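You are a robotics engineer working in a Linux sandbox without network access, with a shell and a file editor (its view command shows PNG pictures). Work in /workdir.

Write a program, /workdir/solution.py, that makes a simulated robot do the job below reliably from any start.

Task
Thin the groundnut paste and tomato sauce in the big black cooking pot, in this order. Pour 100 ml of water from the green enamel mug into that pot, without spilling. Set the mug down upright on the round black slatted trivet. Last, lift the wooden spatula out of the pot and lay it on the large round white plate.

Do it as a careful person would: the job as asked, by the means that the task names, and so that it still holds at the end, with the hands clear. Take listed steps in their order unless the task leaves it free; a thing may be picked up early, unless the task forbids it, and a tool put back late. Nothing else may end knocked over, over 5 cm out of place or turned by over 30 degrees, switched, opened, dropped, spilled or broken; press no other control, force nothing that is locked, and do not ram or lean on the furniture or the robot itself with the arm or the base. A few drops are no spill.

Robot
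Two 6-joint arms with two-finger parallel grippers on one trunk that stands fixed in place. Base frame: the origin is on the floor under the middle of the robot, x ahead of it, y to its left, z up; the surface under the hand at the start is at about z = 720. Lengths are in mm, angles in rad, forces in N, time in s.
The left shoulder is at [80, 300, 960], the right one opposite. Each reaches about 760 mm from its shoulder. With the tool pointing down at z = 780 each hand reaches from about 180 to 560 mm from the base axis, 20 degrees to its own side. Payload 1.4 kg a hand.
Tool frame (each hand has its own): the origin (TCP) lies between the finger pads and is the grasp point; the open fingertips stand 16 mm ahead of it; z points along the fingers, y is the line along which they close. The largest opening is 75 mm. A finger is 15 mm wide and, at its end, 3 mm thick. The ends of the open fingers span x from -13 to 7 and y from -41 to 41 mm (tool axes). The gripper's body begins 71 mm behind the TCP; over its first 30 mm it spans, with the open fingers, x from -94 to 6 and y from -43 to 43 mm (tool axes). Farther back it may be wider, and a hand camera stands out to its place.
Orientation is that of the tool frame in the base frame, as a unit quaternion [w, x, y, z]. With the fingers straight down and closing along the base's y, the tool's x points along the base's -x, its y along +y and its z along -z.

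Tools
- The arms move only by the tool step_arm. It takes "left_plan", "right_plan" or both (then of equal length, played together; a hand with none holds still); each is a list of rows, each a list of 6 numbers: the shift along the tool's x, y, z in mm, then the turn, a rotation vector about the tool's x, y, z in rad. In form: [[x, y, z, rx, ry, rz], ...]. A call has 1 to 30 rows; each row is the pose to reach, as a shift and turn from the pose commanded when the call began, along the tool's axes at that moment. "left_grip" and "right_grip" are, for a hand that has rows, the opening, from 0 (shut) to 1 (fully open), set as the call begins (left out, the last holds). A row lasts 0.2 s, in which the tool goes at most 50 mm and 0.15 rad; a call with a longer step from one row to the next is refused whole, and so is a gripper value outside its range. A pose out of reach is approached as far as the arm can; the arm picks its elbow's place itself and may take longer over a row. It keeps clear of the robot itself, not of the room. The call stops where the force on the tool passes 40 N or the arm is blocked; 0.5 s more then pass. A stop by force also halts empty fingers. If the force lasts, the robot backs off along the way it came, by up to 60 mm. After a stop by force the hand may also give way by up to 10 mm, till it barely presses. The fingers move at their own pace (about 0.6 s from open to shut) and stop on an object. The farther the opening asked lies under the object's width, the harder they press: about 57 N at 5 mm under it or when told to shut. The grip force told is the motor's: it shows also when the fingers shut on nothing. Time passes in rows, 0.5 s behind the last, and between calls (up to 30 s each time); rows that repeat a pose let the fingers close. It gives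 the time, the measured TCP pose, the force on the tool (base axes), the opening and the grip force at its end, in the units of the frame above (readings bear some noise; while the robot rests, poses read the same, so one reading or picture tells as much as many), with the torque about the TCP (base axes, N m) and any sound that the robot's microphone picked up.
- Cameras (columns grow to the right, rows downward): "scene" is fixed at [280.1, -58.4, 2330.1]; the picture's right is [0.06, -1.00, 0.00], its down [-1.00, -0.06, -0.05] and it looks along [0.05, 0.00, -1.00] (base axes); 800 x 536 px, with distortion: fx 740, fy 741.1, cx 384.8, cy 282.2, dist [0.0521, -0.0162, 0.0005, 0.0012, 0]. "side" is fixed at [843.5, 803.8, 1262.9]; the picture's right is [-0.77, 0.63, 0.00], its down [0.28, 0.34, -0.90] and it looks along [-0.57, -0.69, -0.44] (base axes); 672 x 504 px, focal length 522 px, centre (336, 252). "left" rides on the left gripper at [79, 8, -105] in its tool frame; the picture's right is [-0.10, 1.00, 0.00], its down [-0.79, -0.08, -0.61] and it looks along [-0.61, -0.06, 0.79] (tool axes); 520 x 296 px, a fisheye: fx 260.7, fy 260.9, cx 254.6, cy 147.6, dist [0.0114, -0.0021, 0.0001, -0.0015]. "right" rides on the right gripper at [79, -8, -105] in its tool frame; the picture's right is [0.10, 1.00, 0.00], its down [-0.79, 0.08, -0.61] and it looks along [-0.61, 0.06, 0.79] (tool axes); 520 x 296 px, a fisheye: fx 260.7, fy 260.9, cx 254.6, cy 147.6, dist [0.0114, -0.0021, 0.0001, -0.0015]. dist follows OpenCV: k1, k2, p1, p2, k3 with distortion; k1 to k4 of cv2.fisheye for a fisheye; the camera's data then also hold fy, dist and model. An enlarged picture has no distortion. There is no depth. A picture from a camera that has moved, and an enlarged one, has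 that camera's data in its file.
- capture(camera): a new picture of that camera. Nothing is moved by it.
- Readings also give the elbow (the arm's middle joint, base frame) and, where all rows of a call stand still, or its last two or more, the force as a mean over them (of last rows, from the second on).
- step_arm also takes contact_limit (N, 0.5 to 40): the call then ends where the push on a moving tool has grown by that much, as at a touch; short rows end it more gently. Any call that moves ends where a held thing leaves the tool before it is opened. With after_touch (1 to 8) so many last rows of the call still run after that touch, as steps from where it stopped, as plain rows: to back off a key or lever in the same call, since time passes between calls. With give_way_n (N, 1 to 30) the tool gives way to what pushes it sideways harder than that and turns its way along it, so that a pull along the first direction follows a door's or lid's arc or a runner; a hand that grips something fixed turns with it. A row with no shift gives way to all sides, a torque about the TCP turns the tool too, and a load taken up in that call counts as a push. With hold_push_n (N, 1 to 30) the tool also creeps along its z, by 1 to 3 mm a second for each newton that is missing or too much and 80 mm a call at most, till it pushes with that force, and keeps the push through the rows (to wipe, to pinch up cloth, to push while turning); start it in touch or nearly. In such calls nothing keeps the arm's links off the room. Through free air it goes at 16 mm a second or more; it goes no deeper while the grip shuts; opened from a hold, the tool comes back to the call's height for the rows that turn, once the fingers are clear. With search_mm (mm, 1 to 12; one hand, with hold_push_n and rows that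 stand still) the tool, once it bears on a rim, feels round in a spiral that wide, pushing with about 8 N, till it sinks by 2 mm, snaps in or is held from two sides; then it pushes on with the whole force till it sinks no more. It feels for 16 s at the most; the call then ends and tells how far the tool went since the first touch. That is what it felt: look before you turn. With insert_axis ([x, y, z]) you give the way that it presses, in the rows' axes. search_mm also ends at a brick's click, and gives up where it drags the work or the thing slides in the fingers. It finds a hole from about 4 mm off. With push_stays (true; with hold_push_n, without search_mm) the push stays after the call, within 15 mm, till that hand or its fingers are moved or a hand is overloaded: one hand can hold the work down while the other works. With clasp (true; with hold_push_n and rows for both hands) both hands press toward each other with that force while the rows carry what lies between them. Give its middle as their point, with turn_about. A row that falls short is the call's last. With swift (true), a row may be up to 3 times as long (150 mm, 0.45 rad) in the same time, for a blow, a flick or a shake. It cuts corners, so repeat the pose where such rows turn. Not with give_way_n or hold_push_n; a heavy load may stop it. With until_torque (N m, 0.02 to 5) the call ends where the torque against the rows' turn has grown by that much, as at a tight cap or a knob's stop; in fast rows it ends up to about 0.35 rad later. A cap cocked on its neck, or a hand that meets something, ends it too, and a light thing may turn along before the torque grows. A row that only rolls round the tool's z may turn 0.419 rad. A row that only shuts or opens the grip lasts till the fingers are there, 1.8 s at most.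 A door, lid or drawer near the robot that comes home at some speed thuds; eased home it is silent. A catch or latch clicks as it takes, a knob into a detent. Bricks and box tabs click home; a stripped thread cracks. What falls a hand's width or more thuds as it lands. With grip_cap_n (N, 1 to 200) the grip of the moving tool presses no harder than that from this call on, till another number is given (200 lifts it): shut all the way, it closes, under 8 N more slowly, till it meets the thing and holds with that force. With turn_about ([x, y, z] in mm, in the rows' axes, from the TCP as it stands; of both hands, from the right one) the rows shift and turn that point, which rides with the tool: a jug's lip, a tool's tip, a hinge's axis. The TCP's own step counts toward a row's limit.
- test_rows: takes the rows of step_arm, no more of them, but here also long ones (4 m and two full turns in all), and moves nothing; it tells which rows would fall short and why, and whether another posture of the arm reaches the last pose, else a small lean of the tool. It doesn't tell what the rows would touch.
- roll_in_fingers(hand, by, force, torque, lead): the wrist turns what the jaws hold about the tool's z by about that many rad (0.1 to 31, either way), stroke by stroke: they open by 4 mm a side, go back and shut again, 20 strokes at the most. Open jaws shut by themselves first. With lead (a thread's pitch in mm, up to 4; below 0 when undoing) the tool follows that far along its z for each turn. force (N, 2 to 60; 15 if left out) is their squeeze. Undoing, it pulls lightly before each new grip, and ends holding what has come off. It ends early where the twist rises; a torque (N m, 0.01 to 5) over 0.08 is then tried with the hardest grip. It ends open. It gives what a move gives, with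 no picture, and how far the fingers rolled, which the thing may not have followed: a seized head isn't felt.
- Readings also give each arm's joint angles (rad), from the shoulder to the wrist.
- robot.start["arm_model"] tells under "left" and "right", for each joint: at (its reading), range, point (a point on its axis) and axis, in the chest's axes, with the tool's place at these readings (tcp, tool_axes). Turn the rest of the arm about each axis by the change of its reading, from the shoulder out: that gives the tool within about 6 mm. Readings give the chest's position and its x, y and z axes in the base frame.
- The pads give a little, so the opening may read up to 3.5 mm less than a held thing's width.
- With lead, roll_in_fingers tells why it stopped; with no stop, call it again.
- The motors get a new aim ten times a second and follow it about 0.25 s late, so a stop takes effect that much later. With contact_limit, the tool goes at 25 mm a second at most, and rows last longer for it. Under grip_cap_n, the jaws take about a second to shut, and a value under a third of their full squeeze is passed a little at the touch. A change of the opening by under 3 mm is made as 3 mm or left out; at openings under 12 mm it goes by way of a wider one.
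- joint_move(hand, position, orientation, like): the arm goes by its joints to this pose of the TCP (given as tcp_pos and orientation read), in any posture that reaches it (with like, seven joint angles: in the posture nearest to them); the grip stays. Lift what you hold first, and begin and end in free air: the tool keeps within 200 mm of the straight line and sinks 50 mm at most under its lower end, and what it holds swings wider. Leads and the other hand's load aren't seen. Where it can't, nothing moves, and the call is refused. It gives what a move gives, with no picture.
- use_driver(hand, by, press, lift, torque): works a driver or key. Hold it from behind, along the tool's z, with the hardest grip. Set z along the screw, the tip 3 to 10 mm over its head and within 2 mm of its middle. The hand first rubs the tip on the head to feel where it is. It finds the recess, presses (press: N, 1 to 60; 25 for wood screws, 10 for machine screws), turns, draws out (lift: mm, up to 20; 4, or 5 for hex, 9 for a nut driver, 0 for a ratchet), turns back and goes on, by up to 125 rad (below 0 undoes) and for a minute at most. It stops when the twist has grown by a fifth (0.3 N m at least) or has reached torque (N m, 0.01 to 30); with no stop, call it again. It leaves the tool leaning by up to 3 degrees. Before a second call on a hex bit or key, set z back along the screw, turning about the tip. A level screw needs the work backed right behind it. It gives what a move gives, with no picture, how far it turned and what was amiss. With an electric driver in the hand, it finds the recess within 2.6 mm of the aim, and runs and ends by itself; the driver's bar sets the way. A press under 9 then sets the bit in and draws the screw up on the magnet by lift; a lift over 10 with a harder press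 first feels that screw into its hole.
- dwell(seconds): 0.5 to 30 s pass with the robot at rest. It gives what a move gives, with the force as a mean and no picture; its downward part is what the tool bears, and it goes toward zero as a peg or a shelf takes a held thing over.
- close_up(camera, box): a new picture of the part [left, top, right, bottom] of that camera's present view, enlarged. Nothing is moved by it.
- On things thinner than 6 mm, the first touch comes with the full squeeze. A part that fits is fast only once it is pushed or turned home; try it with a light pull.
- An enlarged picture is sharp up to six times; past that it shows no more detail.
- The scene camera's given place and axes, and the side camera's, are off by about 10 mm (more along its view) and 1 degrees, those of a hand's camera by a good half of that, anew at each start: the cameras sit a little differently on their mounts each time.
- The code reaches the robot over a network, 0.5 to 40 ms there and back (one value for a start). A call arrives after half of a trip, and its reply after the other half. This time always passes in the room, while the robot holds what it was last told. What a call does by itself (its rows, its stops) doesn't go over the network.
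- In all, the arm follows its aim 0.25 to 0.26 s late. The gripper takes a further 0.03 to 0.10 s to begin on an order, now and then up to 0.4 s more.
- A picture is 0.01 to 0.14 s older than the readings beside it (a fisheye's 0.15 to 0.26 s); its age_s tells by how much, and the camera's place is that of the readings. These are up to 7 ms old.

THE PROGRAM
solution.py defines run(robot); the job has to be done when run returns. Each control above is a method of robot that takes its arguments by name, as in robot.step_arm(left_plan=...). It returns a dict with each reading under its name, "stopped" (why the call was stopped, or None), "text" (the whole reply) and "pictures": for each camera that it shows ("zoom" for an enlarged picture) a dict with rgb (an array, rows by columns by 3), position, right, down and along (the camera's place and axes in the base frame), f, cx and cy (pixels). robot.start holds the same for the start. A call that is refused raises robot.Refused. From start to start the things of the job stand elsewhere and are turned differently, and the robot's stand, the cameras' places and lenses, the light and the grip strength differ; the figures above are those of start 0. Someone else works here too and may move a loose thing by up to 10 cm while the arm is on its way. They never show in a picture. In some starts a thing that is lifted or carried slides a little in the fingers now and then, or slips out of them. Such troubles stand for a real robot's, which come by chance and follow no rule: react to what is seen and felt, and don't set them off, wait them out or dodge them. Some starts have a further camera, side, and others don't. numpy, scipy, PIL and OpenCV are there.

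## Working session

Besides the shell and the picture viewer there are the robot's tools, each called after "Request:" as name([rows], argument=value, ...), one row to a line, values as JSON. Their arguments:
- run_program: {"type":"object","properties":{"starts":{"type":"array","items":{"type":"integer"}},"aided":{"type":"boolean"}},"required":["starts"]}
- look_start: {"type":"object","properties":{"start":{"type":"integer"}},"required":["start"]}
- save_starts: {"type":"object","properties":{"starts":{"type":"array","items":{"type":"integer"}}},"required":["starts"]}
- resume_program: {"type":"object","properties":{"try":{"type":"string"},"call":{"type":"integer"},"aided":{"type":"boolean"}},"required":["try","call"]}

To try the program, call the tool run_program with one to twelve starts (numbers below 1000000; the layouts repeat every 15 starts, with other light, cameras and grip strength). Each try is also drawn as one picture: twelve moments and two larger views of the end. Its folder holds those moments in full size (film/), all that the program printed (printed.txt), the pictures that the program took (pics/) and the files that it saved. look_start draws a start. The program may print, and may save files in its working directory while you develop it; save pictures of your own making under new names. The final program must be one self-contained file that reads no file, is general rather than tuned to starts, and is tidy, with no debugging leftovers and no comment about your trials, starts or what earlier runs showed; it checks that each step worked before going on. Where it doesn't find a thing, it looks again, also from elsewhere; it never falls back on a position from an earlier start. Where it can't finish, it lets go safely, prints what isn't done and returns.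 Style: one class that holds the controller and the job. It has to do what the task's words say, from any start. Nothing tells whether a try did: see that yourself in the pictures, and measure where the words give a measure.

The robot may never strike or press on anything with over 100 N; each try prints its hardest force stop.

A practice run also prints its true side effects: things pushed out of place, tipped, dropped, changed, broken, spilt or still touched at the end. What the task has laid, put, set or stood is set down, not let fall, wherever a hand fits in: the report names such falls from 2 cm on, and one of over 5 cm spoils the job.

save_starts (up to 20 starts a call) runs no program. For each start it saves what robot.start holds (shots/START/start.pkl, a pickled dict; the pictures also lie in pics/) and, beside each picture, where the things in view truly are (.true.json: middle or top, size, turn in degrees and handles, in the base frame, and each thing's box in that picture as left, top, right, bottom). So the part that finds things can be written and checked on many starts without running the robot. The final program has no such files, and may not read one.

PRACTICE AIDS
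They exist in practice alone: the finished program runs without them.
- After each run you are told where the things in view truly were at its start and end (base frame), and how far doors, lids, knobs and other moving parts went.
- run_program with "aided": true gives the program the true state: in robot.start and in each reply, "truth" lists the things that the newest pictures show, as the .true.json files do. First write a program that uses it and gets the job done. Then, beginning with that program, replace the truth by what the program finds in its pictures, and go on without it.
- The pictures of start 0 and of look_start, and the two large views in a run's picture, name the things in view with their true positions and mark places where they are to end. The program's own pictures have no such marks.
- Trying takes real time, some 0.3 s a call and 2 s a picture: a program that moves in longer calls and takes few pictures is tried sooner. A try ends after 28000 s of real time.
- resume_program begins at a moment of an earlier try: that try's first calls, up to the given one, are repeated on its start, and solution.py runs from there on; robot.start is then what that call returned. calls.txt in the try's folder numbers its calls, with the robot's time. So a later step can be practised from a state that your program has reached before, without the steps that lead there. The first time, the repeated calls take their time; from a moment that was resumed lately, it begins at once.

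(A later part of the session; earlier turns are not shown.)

```bash
cd /workdir; cat dev/src/c_arm.py; sed -n 1,330p dev/src/d_job.py
```

```text
# ---------------------------------------------------------------- the arms

SHOULDER = {'left': np.array([60.0, 300.0, 960.0]), 'right': np.array([60.0, -300.0, 960.0])}
BEAM = np.array([[-65.0, -430.0, 840.0], [170.0, 430.0, 900.0]])
# Balls (x, y, z, radius) that stand for the hand and for the things that it carries, each in its own frame.
HAND_BALLS = np.array([[-15, 45, -55, 25], [-15, -45, -55, 25], [-44, 0, -85, 50], [-44, 0, -150, 42],
                       [-100, 0, -165, 45], [35, 0, -112, 15], [92, 0, -112, 24]], float)
MUG_BALLS = np.array([[*(28 * spin(way))[:2], z, 17] for way in range(0, 360, 45) for z in (-14, -65)]
                     + [[60, 0, -25, 16], [55, 0, -50, 16]])
SPATULA_BALLS = np.array([[x, 0, 0, 12] for x in range(-155, 70, 25)] + [[x, y, 0, 10] for x in (95, 125, 158)
                                                                        for y in (-24, 24)], float)


def placed(pose, balls):
    """Balls as they lie when their frame has this pose, or each of these poses."""
    centres = balls[:, :3] @ np.swapaxes(pose[..., :3, :3], -1, -2) + pose[..., None, :3, 3]
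    return np.concatenate([centres, np.broadcast_to(balls[:, 3:], centres.shape[:-1] + (1,))], -1)


def reach_margin(hand, poses):
    """How far the tool's poses lie inside the arm's reach, in mm, with a joint's 0.01 rad counted as 2 mm."""
    x, z = poses[..., :3, 0], poses[..., :3, 2]
    wrist = poses[..., :3, 3] - 166.2 * z - 44.3 * x - SHOULDER[hand]
    ahead = unit(wrist * [1, 1, 0])
    side = np.cross(Z, ahead)
    pitch = np.arctan2((z * ahead).sum(-1), z[..., 2]) % (2 * np.pi)
    link = np.sin(pitch)[..., None] * ahead + np.cos(pitch)[..., None] * Z
    hinge = np.cross(side, link)
    roll = np.arctan2((np.cross(hinge, x) * z).sum(-1), (hinge * x).sum(-1))
    lean = np.arcsin(np.clip((z * side).sum(-1), -1, 1))
    out, up = ((wrist - 74 * link) * ahead).sum(-1) - 20, (wrist - 74 * link)[..., 2]
    upper, lower, span = 264.0, 252.2, np.hypot(out, up)
    elbow = np.arccos(np.clip((span ** 2 - upper ** 2 - lower ** 2) / (2 * upper * lower), -1, 1))
    bend = pitch - np.arctan2(out, up) + np.arctan2(lower * np.sin(elbow), upper + lower * np.cos(elbow)) - elbow - 0.24
    joints = np.min([1.536 - abs(bend), 1.536 - abs(lean), 2.059 - abs(roll), 2.75 - elbow], 0)
    return np.minimum(2 * (upper + lower - span), 200 * joints)


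def about_shoulder(hand, degrees):
    return shift(*SHOULDER[hand]) @ turn(Z, degrees) @ shift(*-SHOULDER[hand])


def bearing(hand, pose):
    """The heading of a pose's origin as seen from the hand's shoulder."""
    return heading(pose[:3, 3] - SHOULDER[hand])


def sweep(hand, start, end, fractions):
    """Poses on the way from start to end, swinging round the shoulder."""
    first, last = bearing(hand, start), bearing(hand, end)
    start, end = about_shoulder(hand, -first) @ start, about_shoulder(hand, -last) @ end
    fractions = np.asarray(fractions)[:, None]
    swing = Rotation.from_rotvec(np.radians(first + fractions * (last - first)) * Z).as_matrix()
    twisted = start[:3, :3] @ Rotation.from_rotvec(fractions * untwist(inv(start) @ end)[3:]).as_matrix()
    arm = start[:3, 3] + fractions * (end - start)[:3, 3] - SHOULDER[hand]
    poses = np.tile(np.eye(4), (len(fractions), 1, 1))
    poses[:, :3, :3], poses[:, :3, 3] = swing @ twisted, (swing @ arm[..., None])[..., 0] + SHOULDER[hand]
    return poses


def trace(hand, route, step, ease=False):
    """Poses along a route, step mm (or a quarter as many degrees) apart; closer at its ends if eased."""
    legs = list(zip(route, route[1:]))
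    moves = [untwist(inv(start) @ end) for start, end in legs]
    marks = np.cumsum([0] + [max(norm(move[:3]), 4 * np.degrees(norm(move[3:])), 1e-3) for move in moves])
    count = int(np.ceil(marks[-1] / step)) + 2 * ease
    speed = np.minimum(np.minimum(np.arange(count, 0, -1), np.arange(1, count + 1)), 3 if ease else 1)
    at = np.interp(np.cumsum(speed) / speed.sum() * marks[-1], marks, np.arange(len(marks)))
    leg = np.minimum(at.astype(int), len(legs) - 1)
    return np.concatenate([sweep(hand, *legs[k], at[leg == k] - k) for k in np.unique(leg)])


def offset_by(pose, offset):
    """The pose shifted, and turned about its own origin, along the base's axes."""
    moved = pose.copy()
    moved[..., :3, :3] = Rotation.from_rotvec(offset[..., 3:]).as_matrix() @ pose[..., :3, :3]
    moved[..., :3, 3] += offset[..., :3]
    return moved


def offset_between(pose, goal):
    return np.r_[(goal - pose)[:3, 3], Rotation.from_matrix(goal[:3, :3] @ pose[:3, :3].T).as_rotvec()]


# ---------------------------------------------------------------- water

def volume_at(depth):
    """The water in the upright mug when it stands this far below the rim."""
    return np.pi * MUG_BORE ** 2 * (MUG_FLOOR - depth) / 1000


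def volume_held(tilt):
    """The water that stays in the mug at this tilt."""
    across = np.linspace(-MUG_BORE, MUG_BORE, 200)
    tilt = np.radians(tilt)
    height = np.clip(MUG_FLOOR + LIP_HEAD / np.cos(tilt) - (MUG_RIM - across) * np.tan(tilt), 0, MUG_FLOOR)
    return volume_at(MUG_FLOOR - np.average(height, weights=np.sqrt(np.maximum(MUG_BORE ** 2 - across ** 2, 0))))


def tilt_holding(volume):
    volume = np.clip(volume, volume_held(MOST_TILT), volume_held(10))
    return brentq(lambda tilt: volume_held(tilt) - volume, 9, MOST_TILT + 1)


# ---------------------------------------------------------------- the job

HEIGHTS = {'pot': POT_HEIGHT, 'plate': PLATE_HEIGHT, 'trivet': TRIVET_HEIGHT, 'mug': MUG_HEIGHT}
# For each thing: the step of its search, the bands of its fit, and the share of its outline that must be found.
SEEKING = {'pot': (3, (6, 3, 2), 0.5), 'plate': (3, (6, 3), 0.5), 'trivet': (2.5, (5, 3), 0.56),
           'mug': (1, (2, 1, 0.6), 0.7), 'spatula': (2, (4, 2, 1.5), 0.7), 'flat spatula': (3, (4, 2, 1.5), 0.7)}
SCALES = np.arange(0.88, 1.13, 0.015)


def around(point, radius):
    """The corners of a cube round a point."""
    return point + radius * np.array(list(itertools.product((-1, 1), repeat=3)))


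def apart(one, other):
    return norm((one - other)[:2, 3])


def polar(hand, degrees, radius, z):
    """A level frame at this heading and distance from the hand's shoulder, with its x pointing outward."""
    return shift(*SHOULDER[hand][:2], z) @ turn(Z, degrees) @ shift(radius)


def distance(hand, pose):
    return apart(pose, shift(*SHOULDER[hand]))


def differ(one, other, mm, degrees):
    move = offset_between(one, other)
    return norm(move[:3]) > mm or norm(move[3:]) > np.radians(degrees)


def lies_flat(pose):
    return angle_between(pose[:3, 2], Z) < 15


def pinch(pitch):
    """The tool in the mug's frame (origin in the middle of the rim) as it pinches the wall on the right."""
    return shift(0, -40.5, -13) @ turn(X, 9) @ fingers_down(0, pitch)


def laden(pose):
    """The command that holds the right hand at this pose under the mug's weight."""
    outward = spin(bearing('right', pose))
    return offset_by(pose, np.r_[8 * outward + 20 * Z, 0.06 * np.cross(outward, Z)])


def pouring(lip, spout, tilt):
    """The mug's pose when it is tipped over the frame lip, along that frame's x, by the side that heads to spout."""
    return lip @ shift(z=25 + 82 * np.cos(np.radians(tilt))) @ turn(Y, tilt) @ shift(-MUG_RIM) @ turn(Z, -spout)


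class Cook:
    """Controls both arms and does the job.  A step that goes wrong raises RuntimeError and is tried again."""

    def __init__(self, robot):
        self.robot, self.readings = robot, robot.start
        self.command = {hand: self.tool(hand) for hand in SHOULDER}
        self.mount = {}  # each hand camera's true pose in its tool's frame
        self.lens_fix = {camera: np.eye(4) for camera in ('left', 'right', 'scene')}
        self.places = {}  # where each thing last stood or lay
        self.doubted = {}  # places at which a close look has missed a thing
        self.overview = None  # the scene camera's last view with the hands parked
        self.handle = 0.0  # the heading of the mug's handle; in the mug's frame while it is held
        self.blocked = []  # headings from which the fingers did not get down to the mug's wall
        self.holding = dict.fromkeys(SHOULDER)
        self.hold = {}  # each tool's pose in the frame of what it holds
        self.water = None  # what the mug holds
        self.poured = self.spilt = 0.0  # what has gone into the pot, and what has gone elsewhere
        self.last_tilt = None  # the tilt at which the last pour ended
        self.dropped = set()

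    # ------------------------------------------------------------ moving

    def tool(self, hand):
        pose = shift(*self.readings[hand + '_tcp_pos'])
        pose[:3, :3] = Rotation.from_quat(np.roll(self.readings[hand + '_orientation'], -1)).as_matrix()
        return pose

    def play(self, hand, poses, **options):
        """Command these poses in turn; falling a little short of them at the end of the arm's reach is let pass."""
        for first in range(0, len(poses), 30):
            part, sag = poses[first:first + 30], offset_between(self.tool(hand), self.command[hand])
            rows = [untwist(inv(self.command[hand]) @ pose).tolist() for pose in part]
            self.readings = self.robot.step_arm(**{hand + '_plan': rows}, **options)
            self.command[hand] = part[-1]
            if self.readings['stopped']:
                self.command[hand] = self.tool(hand)
                raise RuntimeError(self.readings['stopped'])
            if 'out of reach' in self.readings['text']:
                self.command[hand] = offset_by(self.tool(hand), sag)
                if differ(self.command[hand], part[-1], 25, 8) or len(poses) > first + 30:
                    raise RuntimeError(f'the {hand} hand fell short of its aim')

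    def move(self, hand, route, step=32):
        poses = list(trace(hand, [self.command[hand], *route], step, ease=True))
        self.play(hand, poses + poses[-1:])
        self.check_hold(hand)

    def carry(self, hand, route, step):
        """Move along a route, allowing for the weight of the mug if it is held."""
        self.move(hand, [laden(pose) if self.holding[hand] == 'mug' else pose for pose in route], step)

    def steer(self, hand, goal, step=12):
        """Move by what is missing to the goal, so that the arm's sag and lag are made up for."""
        self.move(hand, [offset_by(self.command[hand], offset_between(self.tool(hand), goal))], step)

    def wait(self, hand, seconds):
        self.play(hand, [self.command[hand]] * int(np.ceil(seconds / 0.2)))

    def grip(self, hand, *openings):
        for opening in openings:
            self.play(hand, [self.command[hand]], **{hand + '_grip': opening / 75})

    def has_hold(self, hand):
        least, most = (2.5, 14) if self.holding[hand] == 'mug' else (14, 40)
        return least < self.readings[hand + '_opening'] < most

    def check_hold(self, hand):
        if self.holding[hand] and not self.has_hold(hand):
            raise RuntimeError(f'the {self.holding[hand]} is not in the fingers')

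    def feel_down(self, hand, most):
        """Lower the hand in small steps till it stays behind its command; tell whether it did."""
        lags = []
        while 4 * len(lags) < most:
            self.play(hand, [shift(z=-2) @ self.command[hand], shift(z=-4) @ self.command[hand]])
            lags.append(self.tool(hand)[2, 3] - self.command[hand][2, 3])
            if len(lags) > 3 and lags[-1] - lags[-3] >= 5:
                return True
        return False

    def put_down(self, hand, most=76):
        if not self.feel_down(hand, most):
            raise RuntimeError(f'the {self.holding[hand]} does not come to rest')
        self.places[self.holding[hand]] = self.tool(hand) @ inv(self.hold[hand])
        self.release(hand)

    def release(self, hand):
        """Open the fingers, a little at first, and draw the hand back and up."""
        self.holding[hand] = None
        openings = (16, 38) if hand == 'right' else (32, 54)
        self.grip(hand, *(opening for opening in openings if opening > self.readings[hand + '_opening'] + 3))
        drawn = self.tool(hand) @ shift(z=-35)
        self.move(hand, [drawn, shift(z=np.clip(910 - drawn[2, 3], 0, 90)) @ drawn], 14)

    # ------------------------------------------------------------ planning

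    def room(self, hand, poses, ignore=None):
        """The least room (mm) that the hand and its load have at these poses, within reach and off what is known."""
        balls = HAND_BALLS
        if self.holding[hand] == 'mug':
            balls = np.r_[balls, placed(inv(self.hold[hand]) @ turn(Z, self.handle), MUG_BALLS)]
        elif self.holding[hand]:
            balls, ignore = np.r_[balls, placed(inv(self.hold[hand]), SPATULA_BALLS)], 'spatula'
        balls = placed(poses, balls)
        centres = balls[..., :3]
        gaps = [norm(centres - np.clip(centres, *BEAM), axis=-1)]
        if 'pot' in self.places:
            off = centres - self.places['pot'][:3, 3]
            gaps.append(np.hypot(norm(off[..., :2], axis=-1) - POT_BORE - 4, np.maximum(off[..., 2], 0)) - 5)
        if 'spatula' in self.places and ignore != 'spatula':
            spatula = placed(self.places['spatula'], SPATULA_BALLS)
            gaps.append((norm(centres[..., None, :] - spatula[:, :3], axis=-1) - spatula[:, 3]).min(-1))
        if self.holding[hand] == 'mug':
            poses = np.array([laden(pose) for pose in poses])
        return min((np.min(gaps, 0) - balls[..., 3]).min(), reach_margin(hand, poses).min())

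    def choose(self, hand, options, ignore=None, enough=28):
        """Of the options (cost, route, ...), the cheapest one, with want of room counted as a cost."""
        least = min(0, self.room(hand, self.command[hand][None], ignore) - 5)
        best, chosen = np.inf, None
        for option in sorted(options, key=lambda option: option[0]):
            if option[0] >= best:
                break
            route = option[1]
            room = self.room(hand, np.array(route), ignore)
            if len(route) > 1 and option[0] + 3 * (enough - room) < best:
                room = min(room, self.room(hand, trace(hand, route, 30), ignore))
            cost = option[0] + 3 * max(0, enough - room)
            if room > least and cost < best:
                best, chosen = cost, option
        if chosen is None:
            raise RuntimeError(f'the {hand} hand finds no clear way')
        return chosen[1:]

    def drawn_in(self, hand, degrees, z):
        """The hand's pose near its shoulder at this heading, with what it holds kept level."""
        return polar(hand, degrees, 285, z) @ (self.hold[hand] if self.holding[hand] else fingers_down(0, 20))

    def travel(self, hand, goal):
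        """Take the hand to a goal: straight if it is near, else drawn in toward the shoulder."""
        here = self.command[hand]
        start, end = bearing(hand, here), bearing(hand, goal)
        options = [(0, [here, goal])] if abs(end - start) < 25 else []
        for z in (985, 1020):
            inward = [self.drawn_in(hand, start, z), self.drawn_in(hand, end, z)]
            options += [(z - 980, [here, *inward, goal]), (z - 970, [here, shift(z=50) @ here, *inward, goal])]
        self.carry(hand, self.choose(hand, options)[0][1:], 18 if self.holding[hand] else 32)

    def park(self, hand, aside=65):
        """Swing the hand out to its own side, clear of the table and of the scene camera's view."""
        goal = self.drawn_in(hand, aside * np.sign(SHOULDER[hand][1]), 985)
        if differ(self.tool(hand), goal, 30, 10):
            self.travel(hand, goal)
            if not self.holding[hand] and differ(self.tool(hand), goal, 8, 2.5):
                self.command[hand] = self.tool(hand)  # a stop on the way has left the command reckoned wrongly

    # ------------------------------------------------------------ looking

    def look(self, camera):
        picture = self.robot.capture(camera=camera)['pictures'][camera]
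        return dict(make_view(picture, camera_pose(picture) @ self.lens_fix[camera]), camera=camera)

    def enlarge(self, view, points):
        """A new, enlarged picture of the part of a view that holds these points."""
        pixels, size = project(view, points), view['rgb'].shape[1::-1]
        low, high = np.clip(pixels.min(0), 0, size), np.clip(pixels.max(0), 0, size)
        if (high - low).min() < 16:
            return view
        box = [int(edge) for edge in (*low, *high)]
        picture = self.robot.close_up(camera=view['camera'], box=box)['pictures']['zoom']
        return dict(make_view(picture, view['pose']), camera=view['camera'])

    def calibrate(self, hand):
        """Find how the hand's camera truly sits, from where it shows the open fingers."""
        for aside in (65, 40, 15):
            self.park(hand, aside)
            view = self.look(hand)
            (_, tips), = search(view, 'fingers', [self.tool(hand)], 16, 0.5, np.arange(0.8, 1.25, 0.025), level=False)
            share, tips = fit(view, 'fingers', tips, (2, 1, 0.6), (6, 6, 6, 0.5, 0.5, 0.5))
            if share > 0.6:
                self.mount[hand] = inv(tips) @ view['pose']
                self.lens_fix[hand] = inv(view['pose']) @ self.tool(hand) @ self.mount[hand]
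                return
        raise RuntimeError(f'the {hand} camera does not show its fingers')

    def find(self, view, thing, guess, reach, level=True, poses=None, rigid=False, hidden=0.0):
        """The pose of a thing within reach of a guess, or None.

        If rigid, its height and tilt are taken as known; hidden is the share of its outline that a hand may hide.
        """
        step, bands, least = SEEKING[thing]
        if rigid or view['camera'] == 'scene':
            matches, spread = search(view, thing, poses or [guess], reach, step, level=level), (20, 20, 3, 0.5, 0.5, 6)
        else:
            near = search(view, thing, [guess], reach, 1.5 * step, SCALES[::2], level)[0][1] if reach > 60 else guess
            matches = search(view, thing, poses or leaning(near, 4), 20 if reach > 60 else reach, step, SCALES, level)
            spread = (20, 20, 20, 2, 2, 4) if 'spatula' in thing else (20, 20, 20, 5, 5, 0.1)
        fits = sorted((fit(view, thing, pose, bands, spread) for _, pose in matches), key=lambda fitted: -fitted[0])
        for share, pose in fits:
            in_reach = apart(pose, guess) < reach + 12 and abs((pose - guess)[2, 3]) < min(reach + 12, 50)
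            if in_reach and share > least - hidden:
                return pose
        return None

    def survey(self, *things):
        """Park both hands and find these things with the scene camera, or else with the hands' cameras."""
        for camera, aside in (('scene', 65), ('scene', 85), ('right', 20), ('left', 20), ('right', -20), ('left', -20)):
            for hand in sorted(SHOULDER, key=lambda hand: hand == camera):
                self.park(hand, aside if camera in ('scene', hand) else 65)
            view = self.look(camera)
            if camera == 'scene':
                self.overview = view
            things = [thing for thing in things if not self.spot(view, thing)]
            if not things:
                return
        raise RuntimeError('cannot find the ' + ' or the '.join(things))

    def spot(self, view, thing):
        """Find a thing anywhere before the robot, and note its place."""
        if thing == 'mug':
            pose = self.spot_mug(view)
        elif thing == 'spatula':
            pose = self.spot_spatula(view)
        else:
            side = {'pot': 0, 'plate': 250, 'trivet': -250}[thing]
            guess = shift(380, side, TABLE_Z + HEIGHTS[thing])
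            if thing == 'pot' and 'pot' not in self.places and view['camera'] == 'scene':
                self.range_scene(view, guess)
            pose = self.find(view, thing, guess, 420)
            if pose is None and thing in self.places:
                pose = self.find(view, thing, shift(*self.places[thing][:2, 3], guess[2, 3]), 50)
        if pose is not None:
            self.places[thing] = pose
        return pose is not None

    def range_scene(self, view, guess):
        """Correct the scene camera's place along its view, by how large the pot shows."""
        (_, pot), = search(view, 'pot', [guess], 420, 3, np.arange(0.95, 1.051, 0.01))
        share, pot = fit(view, 'pot', pot, (5, 3), (20, 20, 30, 0.1, 0.1, 0.1))
        if share > 0.5:
            fix = shift(z=(guess[2, 3] - pot[2, 3]) / view['pose'][2, 2])
            self.lens_fix['scene'], view['pose'] = self.lens_fix['scene'] @ fix, view['pose'] @ fix

    def spot_mug(self, view):
        """The mug is a rim of its size by a patch of green, with a green handle."""
        grid = np.stack(np.meshgrid(np.arange(220, 780, 3), np.arange(-680, 250, 3), [TABLE_Z + 60]), -1)[:, :, 0]
        green = np.nan_to_num(greenness(sample(view['rgb'], project(view, grid)))) > 0.05
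        _, _, sizes, middles = cv2.connectedComponentsWithStats(green.astype(np.uint8))
        guesses = [shift(*grid[int(row), int(column), :2], TABLE_Z + MUG_HEIGHT)
                   for (column, row), size in zip(middles[1:], sizes[1:, cv2.CC_STAT_AREA]) if size > 5]
        for _, guess in search(view, 'mug', guesses, 80, 1.5)[:3]:
            close = self.enlarge(view, around(guess[:3, 3], 90))
            pose = self.find(close, 'mug', guess, 20)
            if pose is not None:
                share, self.handle = handle_heading(close, pose)
                if share > 0.3:
                    return pose
        return None

    def spot_spatula(self, view):
        """The spatula leans in the pot on its blade or on its handle, or lies flat on the plate or the table."""
        turns = [turn(Z, yaw) for yaw in range(0, 360, 4)]
        for slope, height in ((34, 96), (-29, 82)) if 'pot' in self.places else ():
            pot = shift(*self.places['pot'][:2, 3], TABLE_Z + height)
            _, guess = search(view, 'spatula', [pot @ way @ turn(Y, slope) for way in turns], 130, 3, level=False)[0]
            sight = (guess - view['pose'])[:3, 3]
            guess = shift(*sight * (pot - guess)[2, 3] / sight[2]) @ guess
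            pose = self.find(view, 'spatula', guess, 10, False, [guess @ turn(Z, yaw) for yaw in (-2, 0, 2)])
            if pose is not None and (pose - pot)[:2, 3] @ pose[:2, 0] * slope < 0:  # it rises toward the rim
                return pose
        guess = shift(420, 250, TABLE_Z + 20)
        return self.find(view, 'flat spatula', guess, 380, poses=[guess @ way for way in turns], rigid=True)

    def check_unmoved(self, hand, thing):
        """Make sure that the plate or the trivet is still under what the hand is about to put down.
```

```bash
cd /workdir; sed -n 330,769p dev/src/d_job.py
```

```text
        The load hides much of it, so a doubt counts only till a second full look has found it in the same place.
        """
        place, doubted = self.places[thing], self.doubted.get(thing)
        if doubted is not None and apart(place, doubted) < 20:
            return
        if self.find(self.look(hand), thing, place, 22, rigid=True) is None:
            self.doubted[thing] = place
            raise RuntimeError(f'the {thing} is no longer where it was')

    def shift_places(self, seen, before, *things):
        """Shift these things' places as a better look has shifted that of one among them."""
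        for thing in things:
            self.places[thing] = shift(*(seen - before)[:2, 3]) @ self.places[thing]

    # ------------------------------------------------------------ taking the mug

    def inspect_mug(self):
        """Look into the standing mug with the right hand's camera; note its place and give its water."""
        for attempt in range(3):
            mug, options = shift(*self.places['mug'][:3, 3]), []
            for pitch, slant, swing in itertools.product((15, 22, 30), (38, 44), (0, -15, 15, -30)):
                eye = mug @ turn(Z, bearing('right', mug) + swing) @ turn(Y, -slant) @ shift(z=255)
                goal = fingers_down(heading(eye[:, 0]), pitch)
                goal[:3, 3] = eye[:3, 3] - goal[:3, :3] @ self.mount['right'][:3, 3]
                if pitch + 16 < slant:
                    options.append((pitch + slant + abs(swing + 15 * attempt), [goal]))
            self.travel('right', self.choose('right', options)[0][0])
            view = self.look('right')
            seen = self.find(view, 'mug', mug, 70)
            if seen is None or apart(seen, mug) > 55:
                raise RuntimeError('the mug is no longer where it was')
            close = self.enlarge(view, apply(seen, 56 * spin(np.arange(0, 360, 30))))
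            share, self.places['mug'] = fit(close, 'mug', seen, (1.5, 1, 0.6), (10, 10, 10, 3, 3, 0.1))
            clearness, depth = water_depth(close, self.places['mug'])
            if share > 0.6 and clearness > 0.045 - 0.01 * attempt:
                return volume_at(depth)
        raise RuntimeError('cannot see the water in the mug')

    def plan_pinch(self, rough):
        """The way to the mug's wall that keeps the fingers off its handle and what stands round it."""
        mug, here, options = self.places['mug'], self.command['right'], []
        yaws = bearing('right', mug) + np.arange(-60, 61, 4)
        sides = zip(yaws, clutter_round(self.overview, rough, (55, 72), yaws - 80))
        for (yaw, clutter), pitch, back, rise in itertools.product(sides, (35, 25, 45), (32, 0), (0, 50)):
            if -pitch < wrap(self.handle - yaw + 90) < 50:
                continue
            frame, above = shift(*mug[:3, 3]) @ turn(Z, yaw), shift(-back, 0, 47) @ pinch(pitch)
            route = [here, shift(z=rise) @ here, frame @ shift(-0.8 * back, 0, 38 + rise) @ above, frame @ above]
            cost = abs(yaw - yaws.mean()) + 2 * abs(pitch - 35) + (32 - back) / 8 + rise / 10 + 150 * clutter
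            cost += 1.5 * max(0, 45 - abs(wrap(self.handle - yaw - 108)))
            cost += sum(4 * max(0, 30 - abs(yaw - tried)) for tried in self.blocked)
            options.append((cost, route + [frame @ pinch(pitch)], yaw, above, pinch(pitch)))
        return self.choose('right', options, enough=32)

    def see_mug_near(self, guess, reach):
        """The mug as the right hand's camera shows it from close by, or None."""
        poses = [guess @ turn(Y, pitch) @ turn(X, roll) for pitch in range(-12, 13, 4) for roll in (-5, 0, 5)]
        return self.find(self.look('right'), 'mug', guess, reach, level=False, poses=poses, hidden=0.25)

    def take_mug(self):
        """Find the mug, measure its water and pinch its wall."""
        self.survey('pot', 'spatula', 'trivet', 'mug')
        rough = self.places['mug']
        water = self.inspect_mug()
        if self.water is not None and self.water - water > LEEWAY_ML:
            self.spilt += self.water - water
        self.water = water
        self.shift_places(self.places['mug'], rough, 'pot', 'spatula', 'trivet')
        route, yaw, above, hold = self.plan_pinch(rough)
        self.grip('right', 42)
        self.move('right', route[1:-1], 20)
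        mug = facing(self.places['mug'], yaw)
        for _ in range(4):
            seen = self.see_mug_near(mug, 25)
            if seen is None:
                raise RuntimeError('the mug is no longer where it was')
            mug = facing(seen, yaw)
            if not differ(self.tool('right'), mug @ above, 8, 6):
                break
            self.steer('right', mug @ above, 8)
        for _ in range(2):
            if differ(self.tool('right'), mug @ hold, 4, 6):
                self.steer('right', mug @ hold, 8)
        if differ(self.tool('right'), mug @ hold, 6, 8):
            self.blocked.append(yaw)
            raise RuntimeError('the fingers do not get down to the wall of the mug')
        self.grip('right', 18, 0)
        if not 2.5 < self.readings['right_opening'] < 14:
            self.blocked.append(yaw)
            raise RuntimeError('the fingers missed the wall of the mug')
        self.holding['right'], self.hold['right'] = 'mug', hold
        self.places['mug'], self.handle = mug, wrap(self.handle - yaw)

    def held_mug(self):
        return self.tool('right') @ inv(self.hold['right'])

    def lift_mug(self):
        if self.held_mug()[2, 3] < self.places['mug'][2, 3] + 20:
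            self.carry('right', [shift(z=25) @ self.command['right']], 8)

    def check_pinch(self):
        """See how the mug sits in the fingers now."""
        mug = self.held_mug()
        seen = self.see_mug_near(mug, 14)
        if seen is not None:
            mug = offset_by(mug, np.r_[(seen - mug)[:3, 3], np.cross(mug[:3, 2], seen[:3, 2])])
            self.hold['right'] = inv(mug) @ self.tool('right')

    # ------------------------------------------------------------ pouring

    def plan_pour(self, tilts):
        """Where to hold the lip and which side to pour from, so that the stream and the drips stay in the pot."""
        pot, options = shift(*self.places['pot'][:3, 3]), []
        spatula = placed(self.places['spatula'], SPATULA_BALLS)
        for swing, ahead, aside in itertools.product((85, 100, 115, 130), (0, 15, 30), range(-60, 61, 20)):
            lip = pot @ turn(Z, bearing('right', pot) + swing) @ shift(ahead, aside)
            wet = apply(lip, np.outer((-80, 0, 25, 50), X))
            inside = POT_BORE - norm(wet - pot[:3, 3], axis=1).max()
            off_spatula = norm(wet[1:, None, :2] - spatula[:, :2], axis=-1) - spatula[:, 3]
            splash = np.maximum(25 - off_spatula, 0) * np.clip((spatula[:, 2] - TABLE_Z - 30) / 60, 0.2, 1)
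            cost = 2 * max(0, 55 - inside) + splash.max() + 0.05 * abs(swing - 100)
            for spout in (80, 92, 105, 120, 135):
                near_handle = max(0, 45 - abs(wrap(self.handle - spout)))
                route = [pouring(lip, spout, tilt) @ self.hold['right'] for tilt in tilts]
                route[0] = shift(z=12) @ route[0]
                options.append((cost + 0.1 * abs(spout - 105) + 1.5 * near_handle, route, lip, spout))
        return self.choose('right', options, enough=22)[1:]

    def watch_pot(self, tilts):
        """Set the left hand's camera beside the pot and plan the pour; give the plan and the pot as it sees it."""
        for _ in range(5):
            lip, spout = self.plan_pour(tilts)
            options = []
            for aside, far in itertools.product((45, 35, 55), (360, 320)):
                eye = lip @ shift(-25) @ turn(Z, -aside) @ shift(far, 0, 165)
                goal = fingers_down(heading(lip[:, 0]) - aside - 135, 60) @ turn(Z, 30)
                goal[:3, 3] = eye[:3, 3] - goal[:3, :3] @ self.mount['left'][:3, 3]
                options.append((abs(aside - 45) + (360 - far) / 5, [goal]))
            (goal,), = self.choose('left', options)
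            if differ(self.command['left'], goal, 50, 12):
                self.travel('left', goal)
                self.grip('left', 0)
            before = shift(*self.places['pot'][:3, 3])
            pot = self.find(self.look('left'), 'pot', before, 130)
            if pot is None:
                self.park('left')
                view = self.look('scene')
                self.spot(view, 'pot')
                self.spot(view, 'spatula')
                continue
            self.shift_places(pot, before, 'pot', 'spatula')
            if apart(pot, before) < 6:
                return lip, spout, pot
        raise RuntimeError('cannot get a steady view of the pot')

    def see_tipped_mug(self, pot, guess, reach):
        """The pot and the held mug, the latter with the left camera's error taken out by the pot's level rim."""
        for attempt in range(2):
            view = self.look('left')
            share, pot = fit(view, 'pot', pot, (5, 3, 2), (10, 10, 10, 2, 2, 0.1))
            if share < 0.5:
                raise RuntimeError('the pot is no longer where it was')
            to_true = shift(*self.places['pot'][:3, 3]) @ inv(facing(pot, 0))
            near = inv(to_true) @ guess
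            close = self.enlarge(view, around(near[:3, 3], 38 + reach))
            poses = leaning(near, 4) + leaning(near, 9)[1:]
            seen = self.find(close, 'mug', near, reach, level=False, poses=poses, hidden=0.25)
            if seen is not None:
                return pot, to_true @ seen
            reach += 20
        raise RuntimeError('cannot see the mug over the pot')

    def carry_to(self, entry):
        """Carry the mug high enough to pass over the pot's rim and the spatula."""
        mug, hold = self.held_mug(), self.hold['right']
        options = [(0, [mug @ hold, entry @ hold])] if apart(mug, entry) < 60 else []
        for z, inward, swing in itertools.product((960, 990, 1020), (0, 40, 80), (0, -8, 8)):
            raised = polar('right', bearing('right', mug) + swing, distance('right', mug) - inward, z)
            cost = 1 + (z - 960) / 6 + inward / 8 + abs(swing)
            options.append((cost, [mug @ hold, raised @ hold, entry @ hold]))
        self.carry('right', self.choose('right', options)[0][1:], 18)

    def note_pour(self, water):
        self.poured, self.water = self.poured + self.water - water, water

    def wants_water(self):
        return self.poured < POUR_ML - LEEWAY_ML and self.water > volume_held(MOST_TILT) + LEEWAY_ML

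    def pour(self):
        """Tip the mug over the pot till it holds what is to stay in it."""
        surplus = np.clip(self.water - volume_held(self.last_tilt), 0, 15) if self.last_tilt else 0
        first = min(30, tilt_holding(self.water) - 15)
        last = tilt_holding(self.water - surplus - (POUR_ML - self.poured))
        lip, spout, pot = self.watch_pot(np.linspace(first, last + 3, 4))
        self.lift_mug()
        self.carry_to(shift(z=12) @ pouring(lip, spout, first))

        def tip(start, end, nudge, step):
            turned = pouring(lip, spout, end) @ inv(pouring(lip, spout, start))
            self.move('right', [shift(*nudge) @ turned @ self.command['right']], step)

        error, reach, tilt, settled = np.eye(4), 45, first, False
        try:
            for _ in range(25):
                guess = self.held_mug()
                pot, mug = self.see_tipped_mug(pot, guess @ error, reach)
                error, reach, tilt = inv(guess) @ mug, 14, angle_between(mug[:3, 2], Z)
                lowest = facing(mug, heading(mug[:, 2])) @ shift(MUG_RIM)
                nudge = (pouring(lip, 0, tilt) @ shift(MUG_RIM) - lowest)[:3, 3]
                self.note_pour(min(self.water, volume_held(tilt) + surplus))
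                if settled:
                    self.last_tilt = tilt
                    return
                if tilt > last - 0.4:
                    self.wait('right', 4)
                    settled = True
                elif norm(nudge) > 14 and tilt < first + 8:
                    tip(tilt, tilt, nudge, 10)
                else:
                    by = np.clip(0.75 * (last - tilt), 0.7, 14)
                    tip(tilt, tilt + by, nudge * (0.7 if by > 6 else 0), 4)
            raise RuntimeError('the mug does not tip far enough')
        finally:
            for start, end in ((tilt, (tilt + first) / 2), ((tilt + first) / 2, first)):
                tip(start, end, 8 * Z, 14)
                self.wait('right', 1.5)

    # ------------------------------------------------------------ setting the mug down

    def sight_trivet(self):
        """Carry the mug to where its hand's camera shows the trivet, and find the trivet there."""
        self.spot(self.look('scene'), 'trivet')
        self.lift_mug()
        trivet, hold, start, options = self.places['trivet'], self.hold['right'], self.tool('right'), []
        way, far = bearing('right', trivet), max(distance('right', trivet) - 125, 270)
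        for swing, z in itertools.product((17, 10), (900, 935)):
            lookout = polar('right', way + swing, far, z) @ turn(Z, 20 - swing) @ hold
            lookout = offset_by(lookout, np.r_[0, 0, 0, np.radians(24) * spin(way + 110)])
            cost = 17 - swing + (z - 900) / 5
            if bearing('right', start) - way < 25:
                options.append((cost, [start, lookout]))
                continue
            for part, radius, high in itertools.product((0.3, 0.55), (500, 440, 380), (965, 995, 1025)):
                between = polar('right', bearing('right', start) * (1 - part) + (way + swing) * part, radius, high)
                above = polar('right', way + swing, far, high)
                options.append((cost + (high - 965) / 6, [start, between @ hold, above @ hold, lookout]))
        self.carry('right', self.choose('right', options)[0][1:], 22)
        trivet = self.find(self.look('right'), 'trivet', shift(*trivet[:3, 3]), 120)
        if trivet is None:
            self.survey('trivet')
            raise RuntimeError('the trivet is no longer where it was')
        self.places['trivet'] = trivet

    def set_mug_down(self):
        """Stand the mug on the middle of the trivet, as upright in the fingers as when it was taken."""
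        self.sight_trivet()
        self.check_pinch()
        trivet, hold, options = self.places['trivet'], self.hold['right'], []
        way = bearing('right', trivet)
        upright = about_shoulder('right', way - bearing('right', self.places['mug'])) @ self.places['mug']
        upright[:3, 3] = *trivet[:2, 3], max(trivet[2, 3], TABLE_Z + TRIVET_HEIGHT) + MUG_HEIGHT
        for swing, short, back, rise in itertools.product((0, -15, 15, -30), (8, 0), (25, 0), (0, 50)):
            spot = facing(upright, way) @ shift(-short) @ turn(Z, swing)
            steps = shift(-back, 0, 28 + rise), shift(-back, 0, 28), shift(z=22), shift()
            cost = abs(swing) + 8 - short + (25 - back) / 5 + rise / 25
            options.append((cost, [self.tool('right')] + [spot @ step @ hold for step in steps]))
        (_, *near, above, _), = self.choose('right', options, enough=15)
        self.carry('right', near, 18)
        self.steer('right', above)
        self.check_unmoved('right', 'trivet')
        self.put_down('right')

    def pour_and_stand(self):
        """Pour and set the mug down; then check the pour by the water that is left, and the mug's place."""
        if not self.holding['right']:
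            self.take_mug()
        if self.wants_water():
            self.pour()
        self.set_mug_down()
        with contextlib.suppress(RuntimeError):  # if the water does not show, the measure by the tilt stands
            self.note_pour(self.inspect_mug())
        if self.wants_water():
            raise RuntimeError('too little water is poured')
        lean = angle_between(self.places['mug'][:3, 2], Z)
        self.survey('trivet', 'mug')
        if lean > 12 or apart(self.places['mug'], self.places['trivet']) > 30:
            raise RuntimeError('the mug does not stand upright in the middle of the trivet')

    # ------------------------------------------------------------ the spatula

    def see_spatula(self, guess, reach):
        """The spatula as the left hand's camera shows it, or None."""
        slopes = range(-12, 13, 4) if reach > 40 else (-3, 0, 3)
        poses = [guess @ turn(Z, yaw) @ turn(Y, slope) for yaw in range(-6, 7, 2) for slope in slopes]
        thing = 'flat spatula' if lies_flat(guess) else 'spatula'
        return self.find(self.look('left'), thing, guess, reach, level=False, poses=poses)

    def plan_hold(self, spatula):
        """The tool in the spatula's frame as it grips the handle near the middle."""
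        options = []
        for pitch, roll, along, way in itertools.product(range(-24, 25, 8), range(-24, 25, 4), (-5, 8, 20), (0, 180)):
            hold = shift(along, 0, 3) @ turn(X, roll) @ fingers_down(way, pitch)
            cost = abs(pitch - 8) / 2 + 2 * abs(roll) + (along + 5) / 8 + way / 4
            options.append((cost, [spatula @ hold @ shift(z=-52), spatula @ hold], hold))
        return self.choose('left', options, ignore='spatula', enough=24)[1]

    def take_spatula(self):
        """Grip the spatula's handle and lift it.  If it lies flat, the fingertips feel for what it lies on."""
        spatula = self.places['spatula']
        hold, flat = self.plan_hold(spatula), lies_flat(spatula)
        options = [(abs(roll), [spatula @ turn(X, roll) @ hold @ shift(z=-130)]) for roll in range(-30, 31, 5)]
        self.grip('left', 75)
        self.travel('left', self.choose('left', options)[0][0])
        for back, reach in ((52, 55), (30 if flat else 2, 20)):
            spatula = self.see_spatula(spatula, reach)
            if spatula is None:
                raise RuntimeError('the spatula is no longer where it was')
            hold = self.plan_hold(spatula)
            self.grip('left', 75 if back > 50 else 56)
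            self.steer('left', spatula @ hold @ shift(z=-back))
        for _ in range(3):
            seen, back = self.see_spatula(spatula, 12), shift(z=-30 if flat else 0)
            if seen is None or (abs(untwist(inv(self.tool('left')) @ seen @ hold @ back)[:3]) < (10, 3, 3.5)).all():
                break
            spatula = seen
            self.steer('left', spatula @ hold @ back, 8)
        if flat and self.feel_down('left', 32):
            self.move('left', [shift(z=5) @ self.command['left']])
        self.grip('left', 33, 0)
        if not 14 < self.readings['left_opening'] < 40:
            raise RuntimeError('the fingers missed the spatula')
        self.holding['left'], self.hold['left'] = 'spatula', inv(spatula) @ self.tool('left')
        self.places['spatula'] = spatula
        self.move('left', [shift(z=45) @ self.command['left']], 10)

    def sight_plate(self):
        """Carry the spatula to above the plate and find the plate there; give the heading to lay it at."""
        hold, plate, options = self.hold['left'], shift(*self.places['plate'][:3, 3]), []
        spatula = self.tool('left') @ inv(hold)
        yaw, slope = heading(spatula[:, 0]), -np.degrees(np.arcsin(spatula[2, 0]))
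        ways = yaw + np.arange(-120, 121, 10)
        clutter = clutter_round(self.overview, plate, (148, 188), [ways, ways + 180]).sum(0)
        for (way, risk), z, steep, inward in itertools.product(zip(ways, clutter), (885, 910), (0, 0.35), (0, 40, 80)):
            high = z + 4.5 * steep * abs(slope)
            out = polar('left', bearing('left', spatula), distance('left', spatula) - inward, high)
            out = shift(*out[:3, 3]) @ turn(Z, yaw + 0.3 * wrap(way - yaw)) @ turn(Y, steep * slope)
            laid = plate @ turn(Z, way)
            route = [pose @ hold for pose in (spatula, out, shift(z=z - plate[2, 3]) @ laid, shift(z=60) @ laid)]
            cost = 100 * risk + abs(wrap(way - yaw)) / 5 + (z - 885) / 5 + inward / 20 + 5 * steep
            options.append((cost, route, way))
        route, way = self.choose('left', options, enough=22)
        self.move('left', route[1:3], 20)
        plate = self.find(self.look('left'), 'plate', plate, 120)
        if plate is None:
            self.survey('plate')
            raise RuntimeError('the plate is no longer where it was')
        self.places['plate'] = plate
        return way

    def lay_spatula(self):
        """Take the spatula, lay it across the plate, and check that it lies there."""
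        if not self.holding['left']:
            self.survey('pot', 'plate', 'spatula')
            self.take_spatula()
        way = self.sight_plate()
        self.steer('left', facing(self.places['plate'], way) @ shift(z=33) @ self.hold['left'], 16)
        self.check_unmoved('left', 'plate')
        self.put_down('left')
        self.survey('plate', 'spatula')
        spatula = self.places['spatula']
        if apart(spatula, self.places['plate']) > 45 or not lies_flat(spatula):
            raise RuntimeError('the spatula does not lie across the middle of the plate')

    # ------------------------------------------------------------ the whole job

    def get_ready(self):
        for hand in SHOULDER:
            if hand not in self.mount:
                self.grip(hand, 75)
                self.calibrate(hand)

    def back_off(self):
        """After trouble, draw each hand that holds nothing out from among the things."""
        for hand in SHOULDER:
            self.wait(hand, 0.6)
            if self.holding[hand] and not self.has_hold(hand):
                self.dropped.add(self.holding[hand])
                self.holding[hand] = None
            if not self.holding[hand] and self.tool(hand)[2, 3] < 890:
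                with contextlib.suppress(RuntimeError):
                    self.release(hand)

    def let_go(self):
        """Return what is held to where it was taken from, or else put it down where it is; park the hands."""
        self.back_off()
        for hand, thing in self.holding.items():
            if thing:
                here, above = self.tool(hand), shift(z=30) @ self.places[thing] @ self.hold[hand]
                options = [(z, [here, *(shift(z=max(0, z - pose[2, 3])) @ pose for pose in (here, above)), above])
                           for z in range(880, 1001, 20)]
                with contextlib.suppress(RuntimeError):
                    self.carry(hand, self.choose(hand, options, enough=15)[0][1:], 16)
                self.put_down(hand, 260)
            self.park(hand)

    def persist(self, step, tries=8):
        """Try a step till it works or meets the same trouble a third time; tell whether it worked."""
        troubles = []
        for _ in range(tries):
            try:
                if troubles:
                    self.back_off()
                step()
                return True
            except Exception as trouble:  # whatever it is, the hands must not be left as they are
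                print(f'Trouble: {trouble}.')
                troubles.append(str(trouble))
            if troubles.count(troubles[-1]) == 3:
                break
        return False

    def run(self):
        """Do the steps in their order and tell what came of them."""
        stood = self.persist(self.get_ready) and self.persist(self.pour_and_stand)
        laid = stood and self.persist(self.lay_spatula)
        if not laid:
            self.persist(self.let_go, 2)
        checks = {'pour 100 ml of water into the pot': abs(self.poured - POUR_ML) <= LEEWAY_ML,
                  f'spill nothing (about {self.spilt:.0f} ml were lost)': not self.spilt,
                  'set the mug on the trivet': stood, 'lay the spatula on the plate': laid}
        undone = [part for part, holds in checks.items() if not holds]
        for thing in sorted(self.dropped):
            print(f'The {thing} slipped out of the fingers on the way.')
        print(f'About {self.poured:.0f} ml of water went into the pot.')
        print('Not done: ' + '; '.join(undone) + '.' if undone else 'The job is done.')


def run(robot):
    Cook(robot).run()
```

```bash
cd /workdir; cat runs/021_start221/printed.txt; ls runs/021_start221; wc -l runs/021_start221/trace.txt; cut -c1-170 runs/021_start221/trace.txt | sed -n 1,75p
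```

```text
Trouble: stopped in row 7 (right hand): the held thing left the tool; the commanded pose is now the measured one.
The mug slipped out of the fingers on the way.
About 94 ml of water went into the pot.
Not done: spill nothing (about 27 ml were lost).
calls.txt
film
film.png
log.pkl
pics
printed.txt
solution.py
trace.txt
214 runs/021_start221/trace.txt
1 t0.8 get_ready/grip l n1 p[397.4 302.6 885.2] F[-0.8  0.5 -0.4] o75.1 g0.2  
2 t4.7 park/travel/carry l n17 p[182.3 558.9 985.3] F[-0.4 -2.2 -1.1] o75.1 g0.1  
3 get_ready/calibrate capture left 
      fit fingers 0.95 [183.3 557.7 988.4] tilt 160.1@66 yaw -115 moved 1.4
4 t5.6 get_ready/grip r n1 p[ 397.8 -302.3  884.6] F[ 0.7  0.3 -0.2] o75.1 g0.1  
5 t9.5 park/travel/carry r n17 p[ 181.8 -558.7  985.1] F[-1.1  1.2  0.4] o75.1 g0.1  
6 get_ready/calibrate capture right 
      fit fingers 0.99 [ 181.  -563.1  986.1] tilt 160.1@-66 yaw 115 moved 2.7
7 take_mug/survey capture scene 
      fit pot 0.99 [491.5 227.7 836.9] tilt 0.1@-142 yaw -0 moved 10.1
      fit pot 1.00 [491.6 227.6 837.5] tilt 0.5@-142 yaw -2 moved 253.5
      fit spatula 0.99 [430.8 154.9 820.5] tilt 32.8@64 yaw 64 moved 4.6
      fit trivet 1.00 [ 421.  -314.8  727.8] tilt 0.4@58 yaw -6 moved 77.3
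8 spot/spot_mug/enlarge close_up scene 
      fit mug 0.97 [497.2 -65.9 801. ] tilt 0.8@-89 yaw -9 moved 2.7
      handle 0.99 167
9 t15.5 inspect_mug/travel/carry r n22 p[449.3 -83.7 926.5] F[-8.8 -5.  -1.5] o75.1 g0.1  
10 take_mug/inspect_mug capture right 
      fit mug 1.00 [490.  -79.9 800.1] tilt 2.3@-134 yaw -0 moved 15.7
11 take_mug/inspect_mug/enlarge close_up right 
      fit mug 0.92 [489.9 -79.3 800.6] tilt 1.9@-119 yaw -0 moved 0.7
      water 0.073 45.8
12 t16.9 take_mug/grip r n1 p[449.8 -83.6 927. ] F[-4.9 -1.9 -1.8] o42.2 g0.0  
13 t19.6 take_mug r n11 p[ 465.9 -127.3  836.9] F[-2.8 -0.1  1. ] o42.2 g0.0  
14 take_mug/see_mug_near capture right 
      fit mug 0.90 [489.1 -85.9 802.9] tilt 2.7@-151 yaw 15 moved 7.0
15 t23.0 take_mug/steer r n11 p[ 502.2 -122.8  790.1] F[-1.4  0.4  1.7] o42.2 g0.1  
16 t23.9 take_mug/grip r n1 p[ 502.8 -122.6  790.1] F[-1.9  1.   1.2] o18.0 g0.0  
17 t25.1 take_mug/grip r n1 p[ 502.5 -123.1  789.6] F[-2.6  0.2  1.4] o7.5 g60.3  
18 t29.8 watch_pot/travel/carry l n19 p[ 359.7  356.8 1006.4] F[ 1.8 -0.1  1.8] o75.1 g0.1  
19 t30.9 pour/watch_pot/grip l n1 p[ 359.7  356.9 1006. ] F[2.5 0.1 1.7] o0.0 g44.7  
20 pour/watch_pot capture left 
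      fit pot 0.96 [479.8 199.1 836.6] tilt 1.3@-72 yaw -0 moved 15.7
21 t33.9 watch_pot/travel/carry l n9 p[ 492.7  386.9 1006.4] F[-3.2 -3.5 -1. ] o0.0 g44.7  
22 t34.6 pour/watch_pot/grip l n1 p[ 492.7  387.  1006.4] F[-3.3 -3.3 -0.9] o0.0 g45.0  
23 pour/watch_pot capture left 
      fit pot 0.95 [479.5 201.5 840.2] tilt 1.4@-145 yaw -0 moved 3.6
24 t37.3 pour/lift_mug/carry r n9 p[ 504.4 -122.4  820.5] F[ 1.8  1.5 -2.7] o3.7 g60.6  
25 t39.8 pour/carry_to/carry r n24 p[ 513.7 -116.8  920.7] F[-1.2  0.3  0.1] o0.0 g45.6 stopped in row 7 (right hand): the held thing left the tool; the commanded pose is
>>> Trouble: stopped in row 7 (right hand): the held thing left the tool; the commanded pose is now the measured one.
26 t40.9 back_off/wait l n3 p[ 492.9  386.8 1006.7] F[ 0.  -1.   0.7] o0.0 g45.0  
27 t42.0 back_off/wait r n3 p[ 513.7 -116.8  920.7] F[-0.2 -0.2  0.2] o0.0 g45.8  
28 t47.1 park/travel/carry l n23 p[179.3 556.3 984.5] F[0.2 0.6 1.2] o0.0 g44.6  
29 t52.1 park/travel/carry r n22 p[ 182.5 -558.5  985.7] F[ 1.7 -1.7  1.5] o0.0 g45.9  
30 take_mug/survey capture scene 
      fit pot 1.00 [491.5 227.6 837.7] tilt 0.5@-146 yaw -1 moved 253.5
      fit spatula 0.99 [430.7 155.  820.7] tilt 32.7@64 yaw 64 moved 4.8
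      fit trivet 1.00 [ 421.  -314.4  728.8] tilt 0.3@49 yaw -5 moved 76.9
31 spot/spot_mug/enlarge close_up scene 
      fit mug 0.98 [501.9 -86.2 800.8] tilt 0.9@-89 yaw -9 moved 2.3
      handle 0.99 175
32 t57.7 inspect_mug/travel/carry r n22 p[ 454.8 -103.9  925.3] F[-6.  -3.  -2.2] o0.0 g46.3  
33 take_mug/inspect_mug capture right 
      fit mug 1.00 [ 495.8 -101.4  799.8] tilt 2.4@-138 yaw 0 moved 16.4
34 take_mug/inspect_mug/enlarge close_up right 
      fit mug 0.93 [ 496.1 -100.6  800.1] tilt 1.9@-122 yaw 0 moved 0.9
      water 0.073 51.4
35 t59.5 take_mug/grip r n1 p[ 454.8 -103.8  925.7] F[2.  0.4 1. ] o41.8 g0.0  
36 t62.0 take_mug r n10 p[ 477.7 -151.2  836. ] F[-3.5 -1.1  1.1] o41.8 g0.0  
37 take_mug/see_mug_near capture right 
      fit mug 0.89 [ 494.1 -106.4  802.4] tilt 2.8@-149 yaw 21 moved 6.5
38 t65.5 take_mug/steer r n11 p[ 508.8 -143.   790.4] F[-4.4  0.5  2.6] o41.8 g0.0  
39 t66.4 take_mug/grip r n1 p[ 509.1 -142.9  789.2] F[-4.6 -1.   0.9] o17.7 g0.0  
40 t67.3 take_mug/grip r n1 p[ 508.7 -144.   788.5] F[-4.5 -0.9  0.6] o7.1 g60.2  
41 t72.2 watch_pot/travel/carry l n19 p[ 359.2  354.3 1005.8] F[1.6 0.  2.1] o0.0 g44.3  
42 t72.9 pour/watch_pot/grip l n1 p[ 359.2  354.3 1005.7] F[ 1.9 -0.1  1. ] o0.0 g44.8  
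43 pour/watch_pot capture left 
      fit pot 0.96 [479.7 199.  836.4] tilt 1.4@-72 yaw -0 moved 15.5
44 pour/watch_pot capture left 
      fit pot 0.96 [479.8 199.  836.4] tilt 1.4@-73 yaw 0 moved 1.3
45 t76.3 pour/lift_mug/carry r n9 p[ 507.4 -145.8  811.9] F[ 1.  -0.1 -4.9] o7.1 g60.2  
46 t82.2 pour/carry_to/carry r n27 p[539.9 136.  976.1] F[-7.1 -7.8 -4.5] o7.1 g60.4  
47 pour/_stm2/see_tipped_mug capture left 
      fit pot 0.95 [479.5 199.  836.5] tilt 1.4@-72 yaw -0 moved 0.3
48 _stm2/see_tipped_mug/enlarge close_up left 
```

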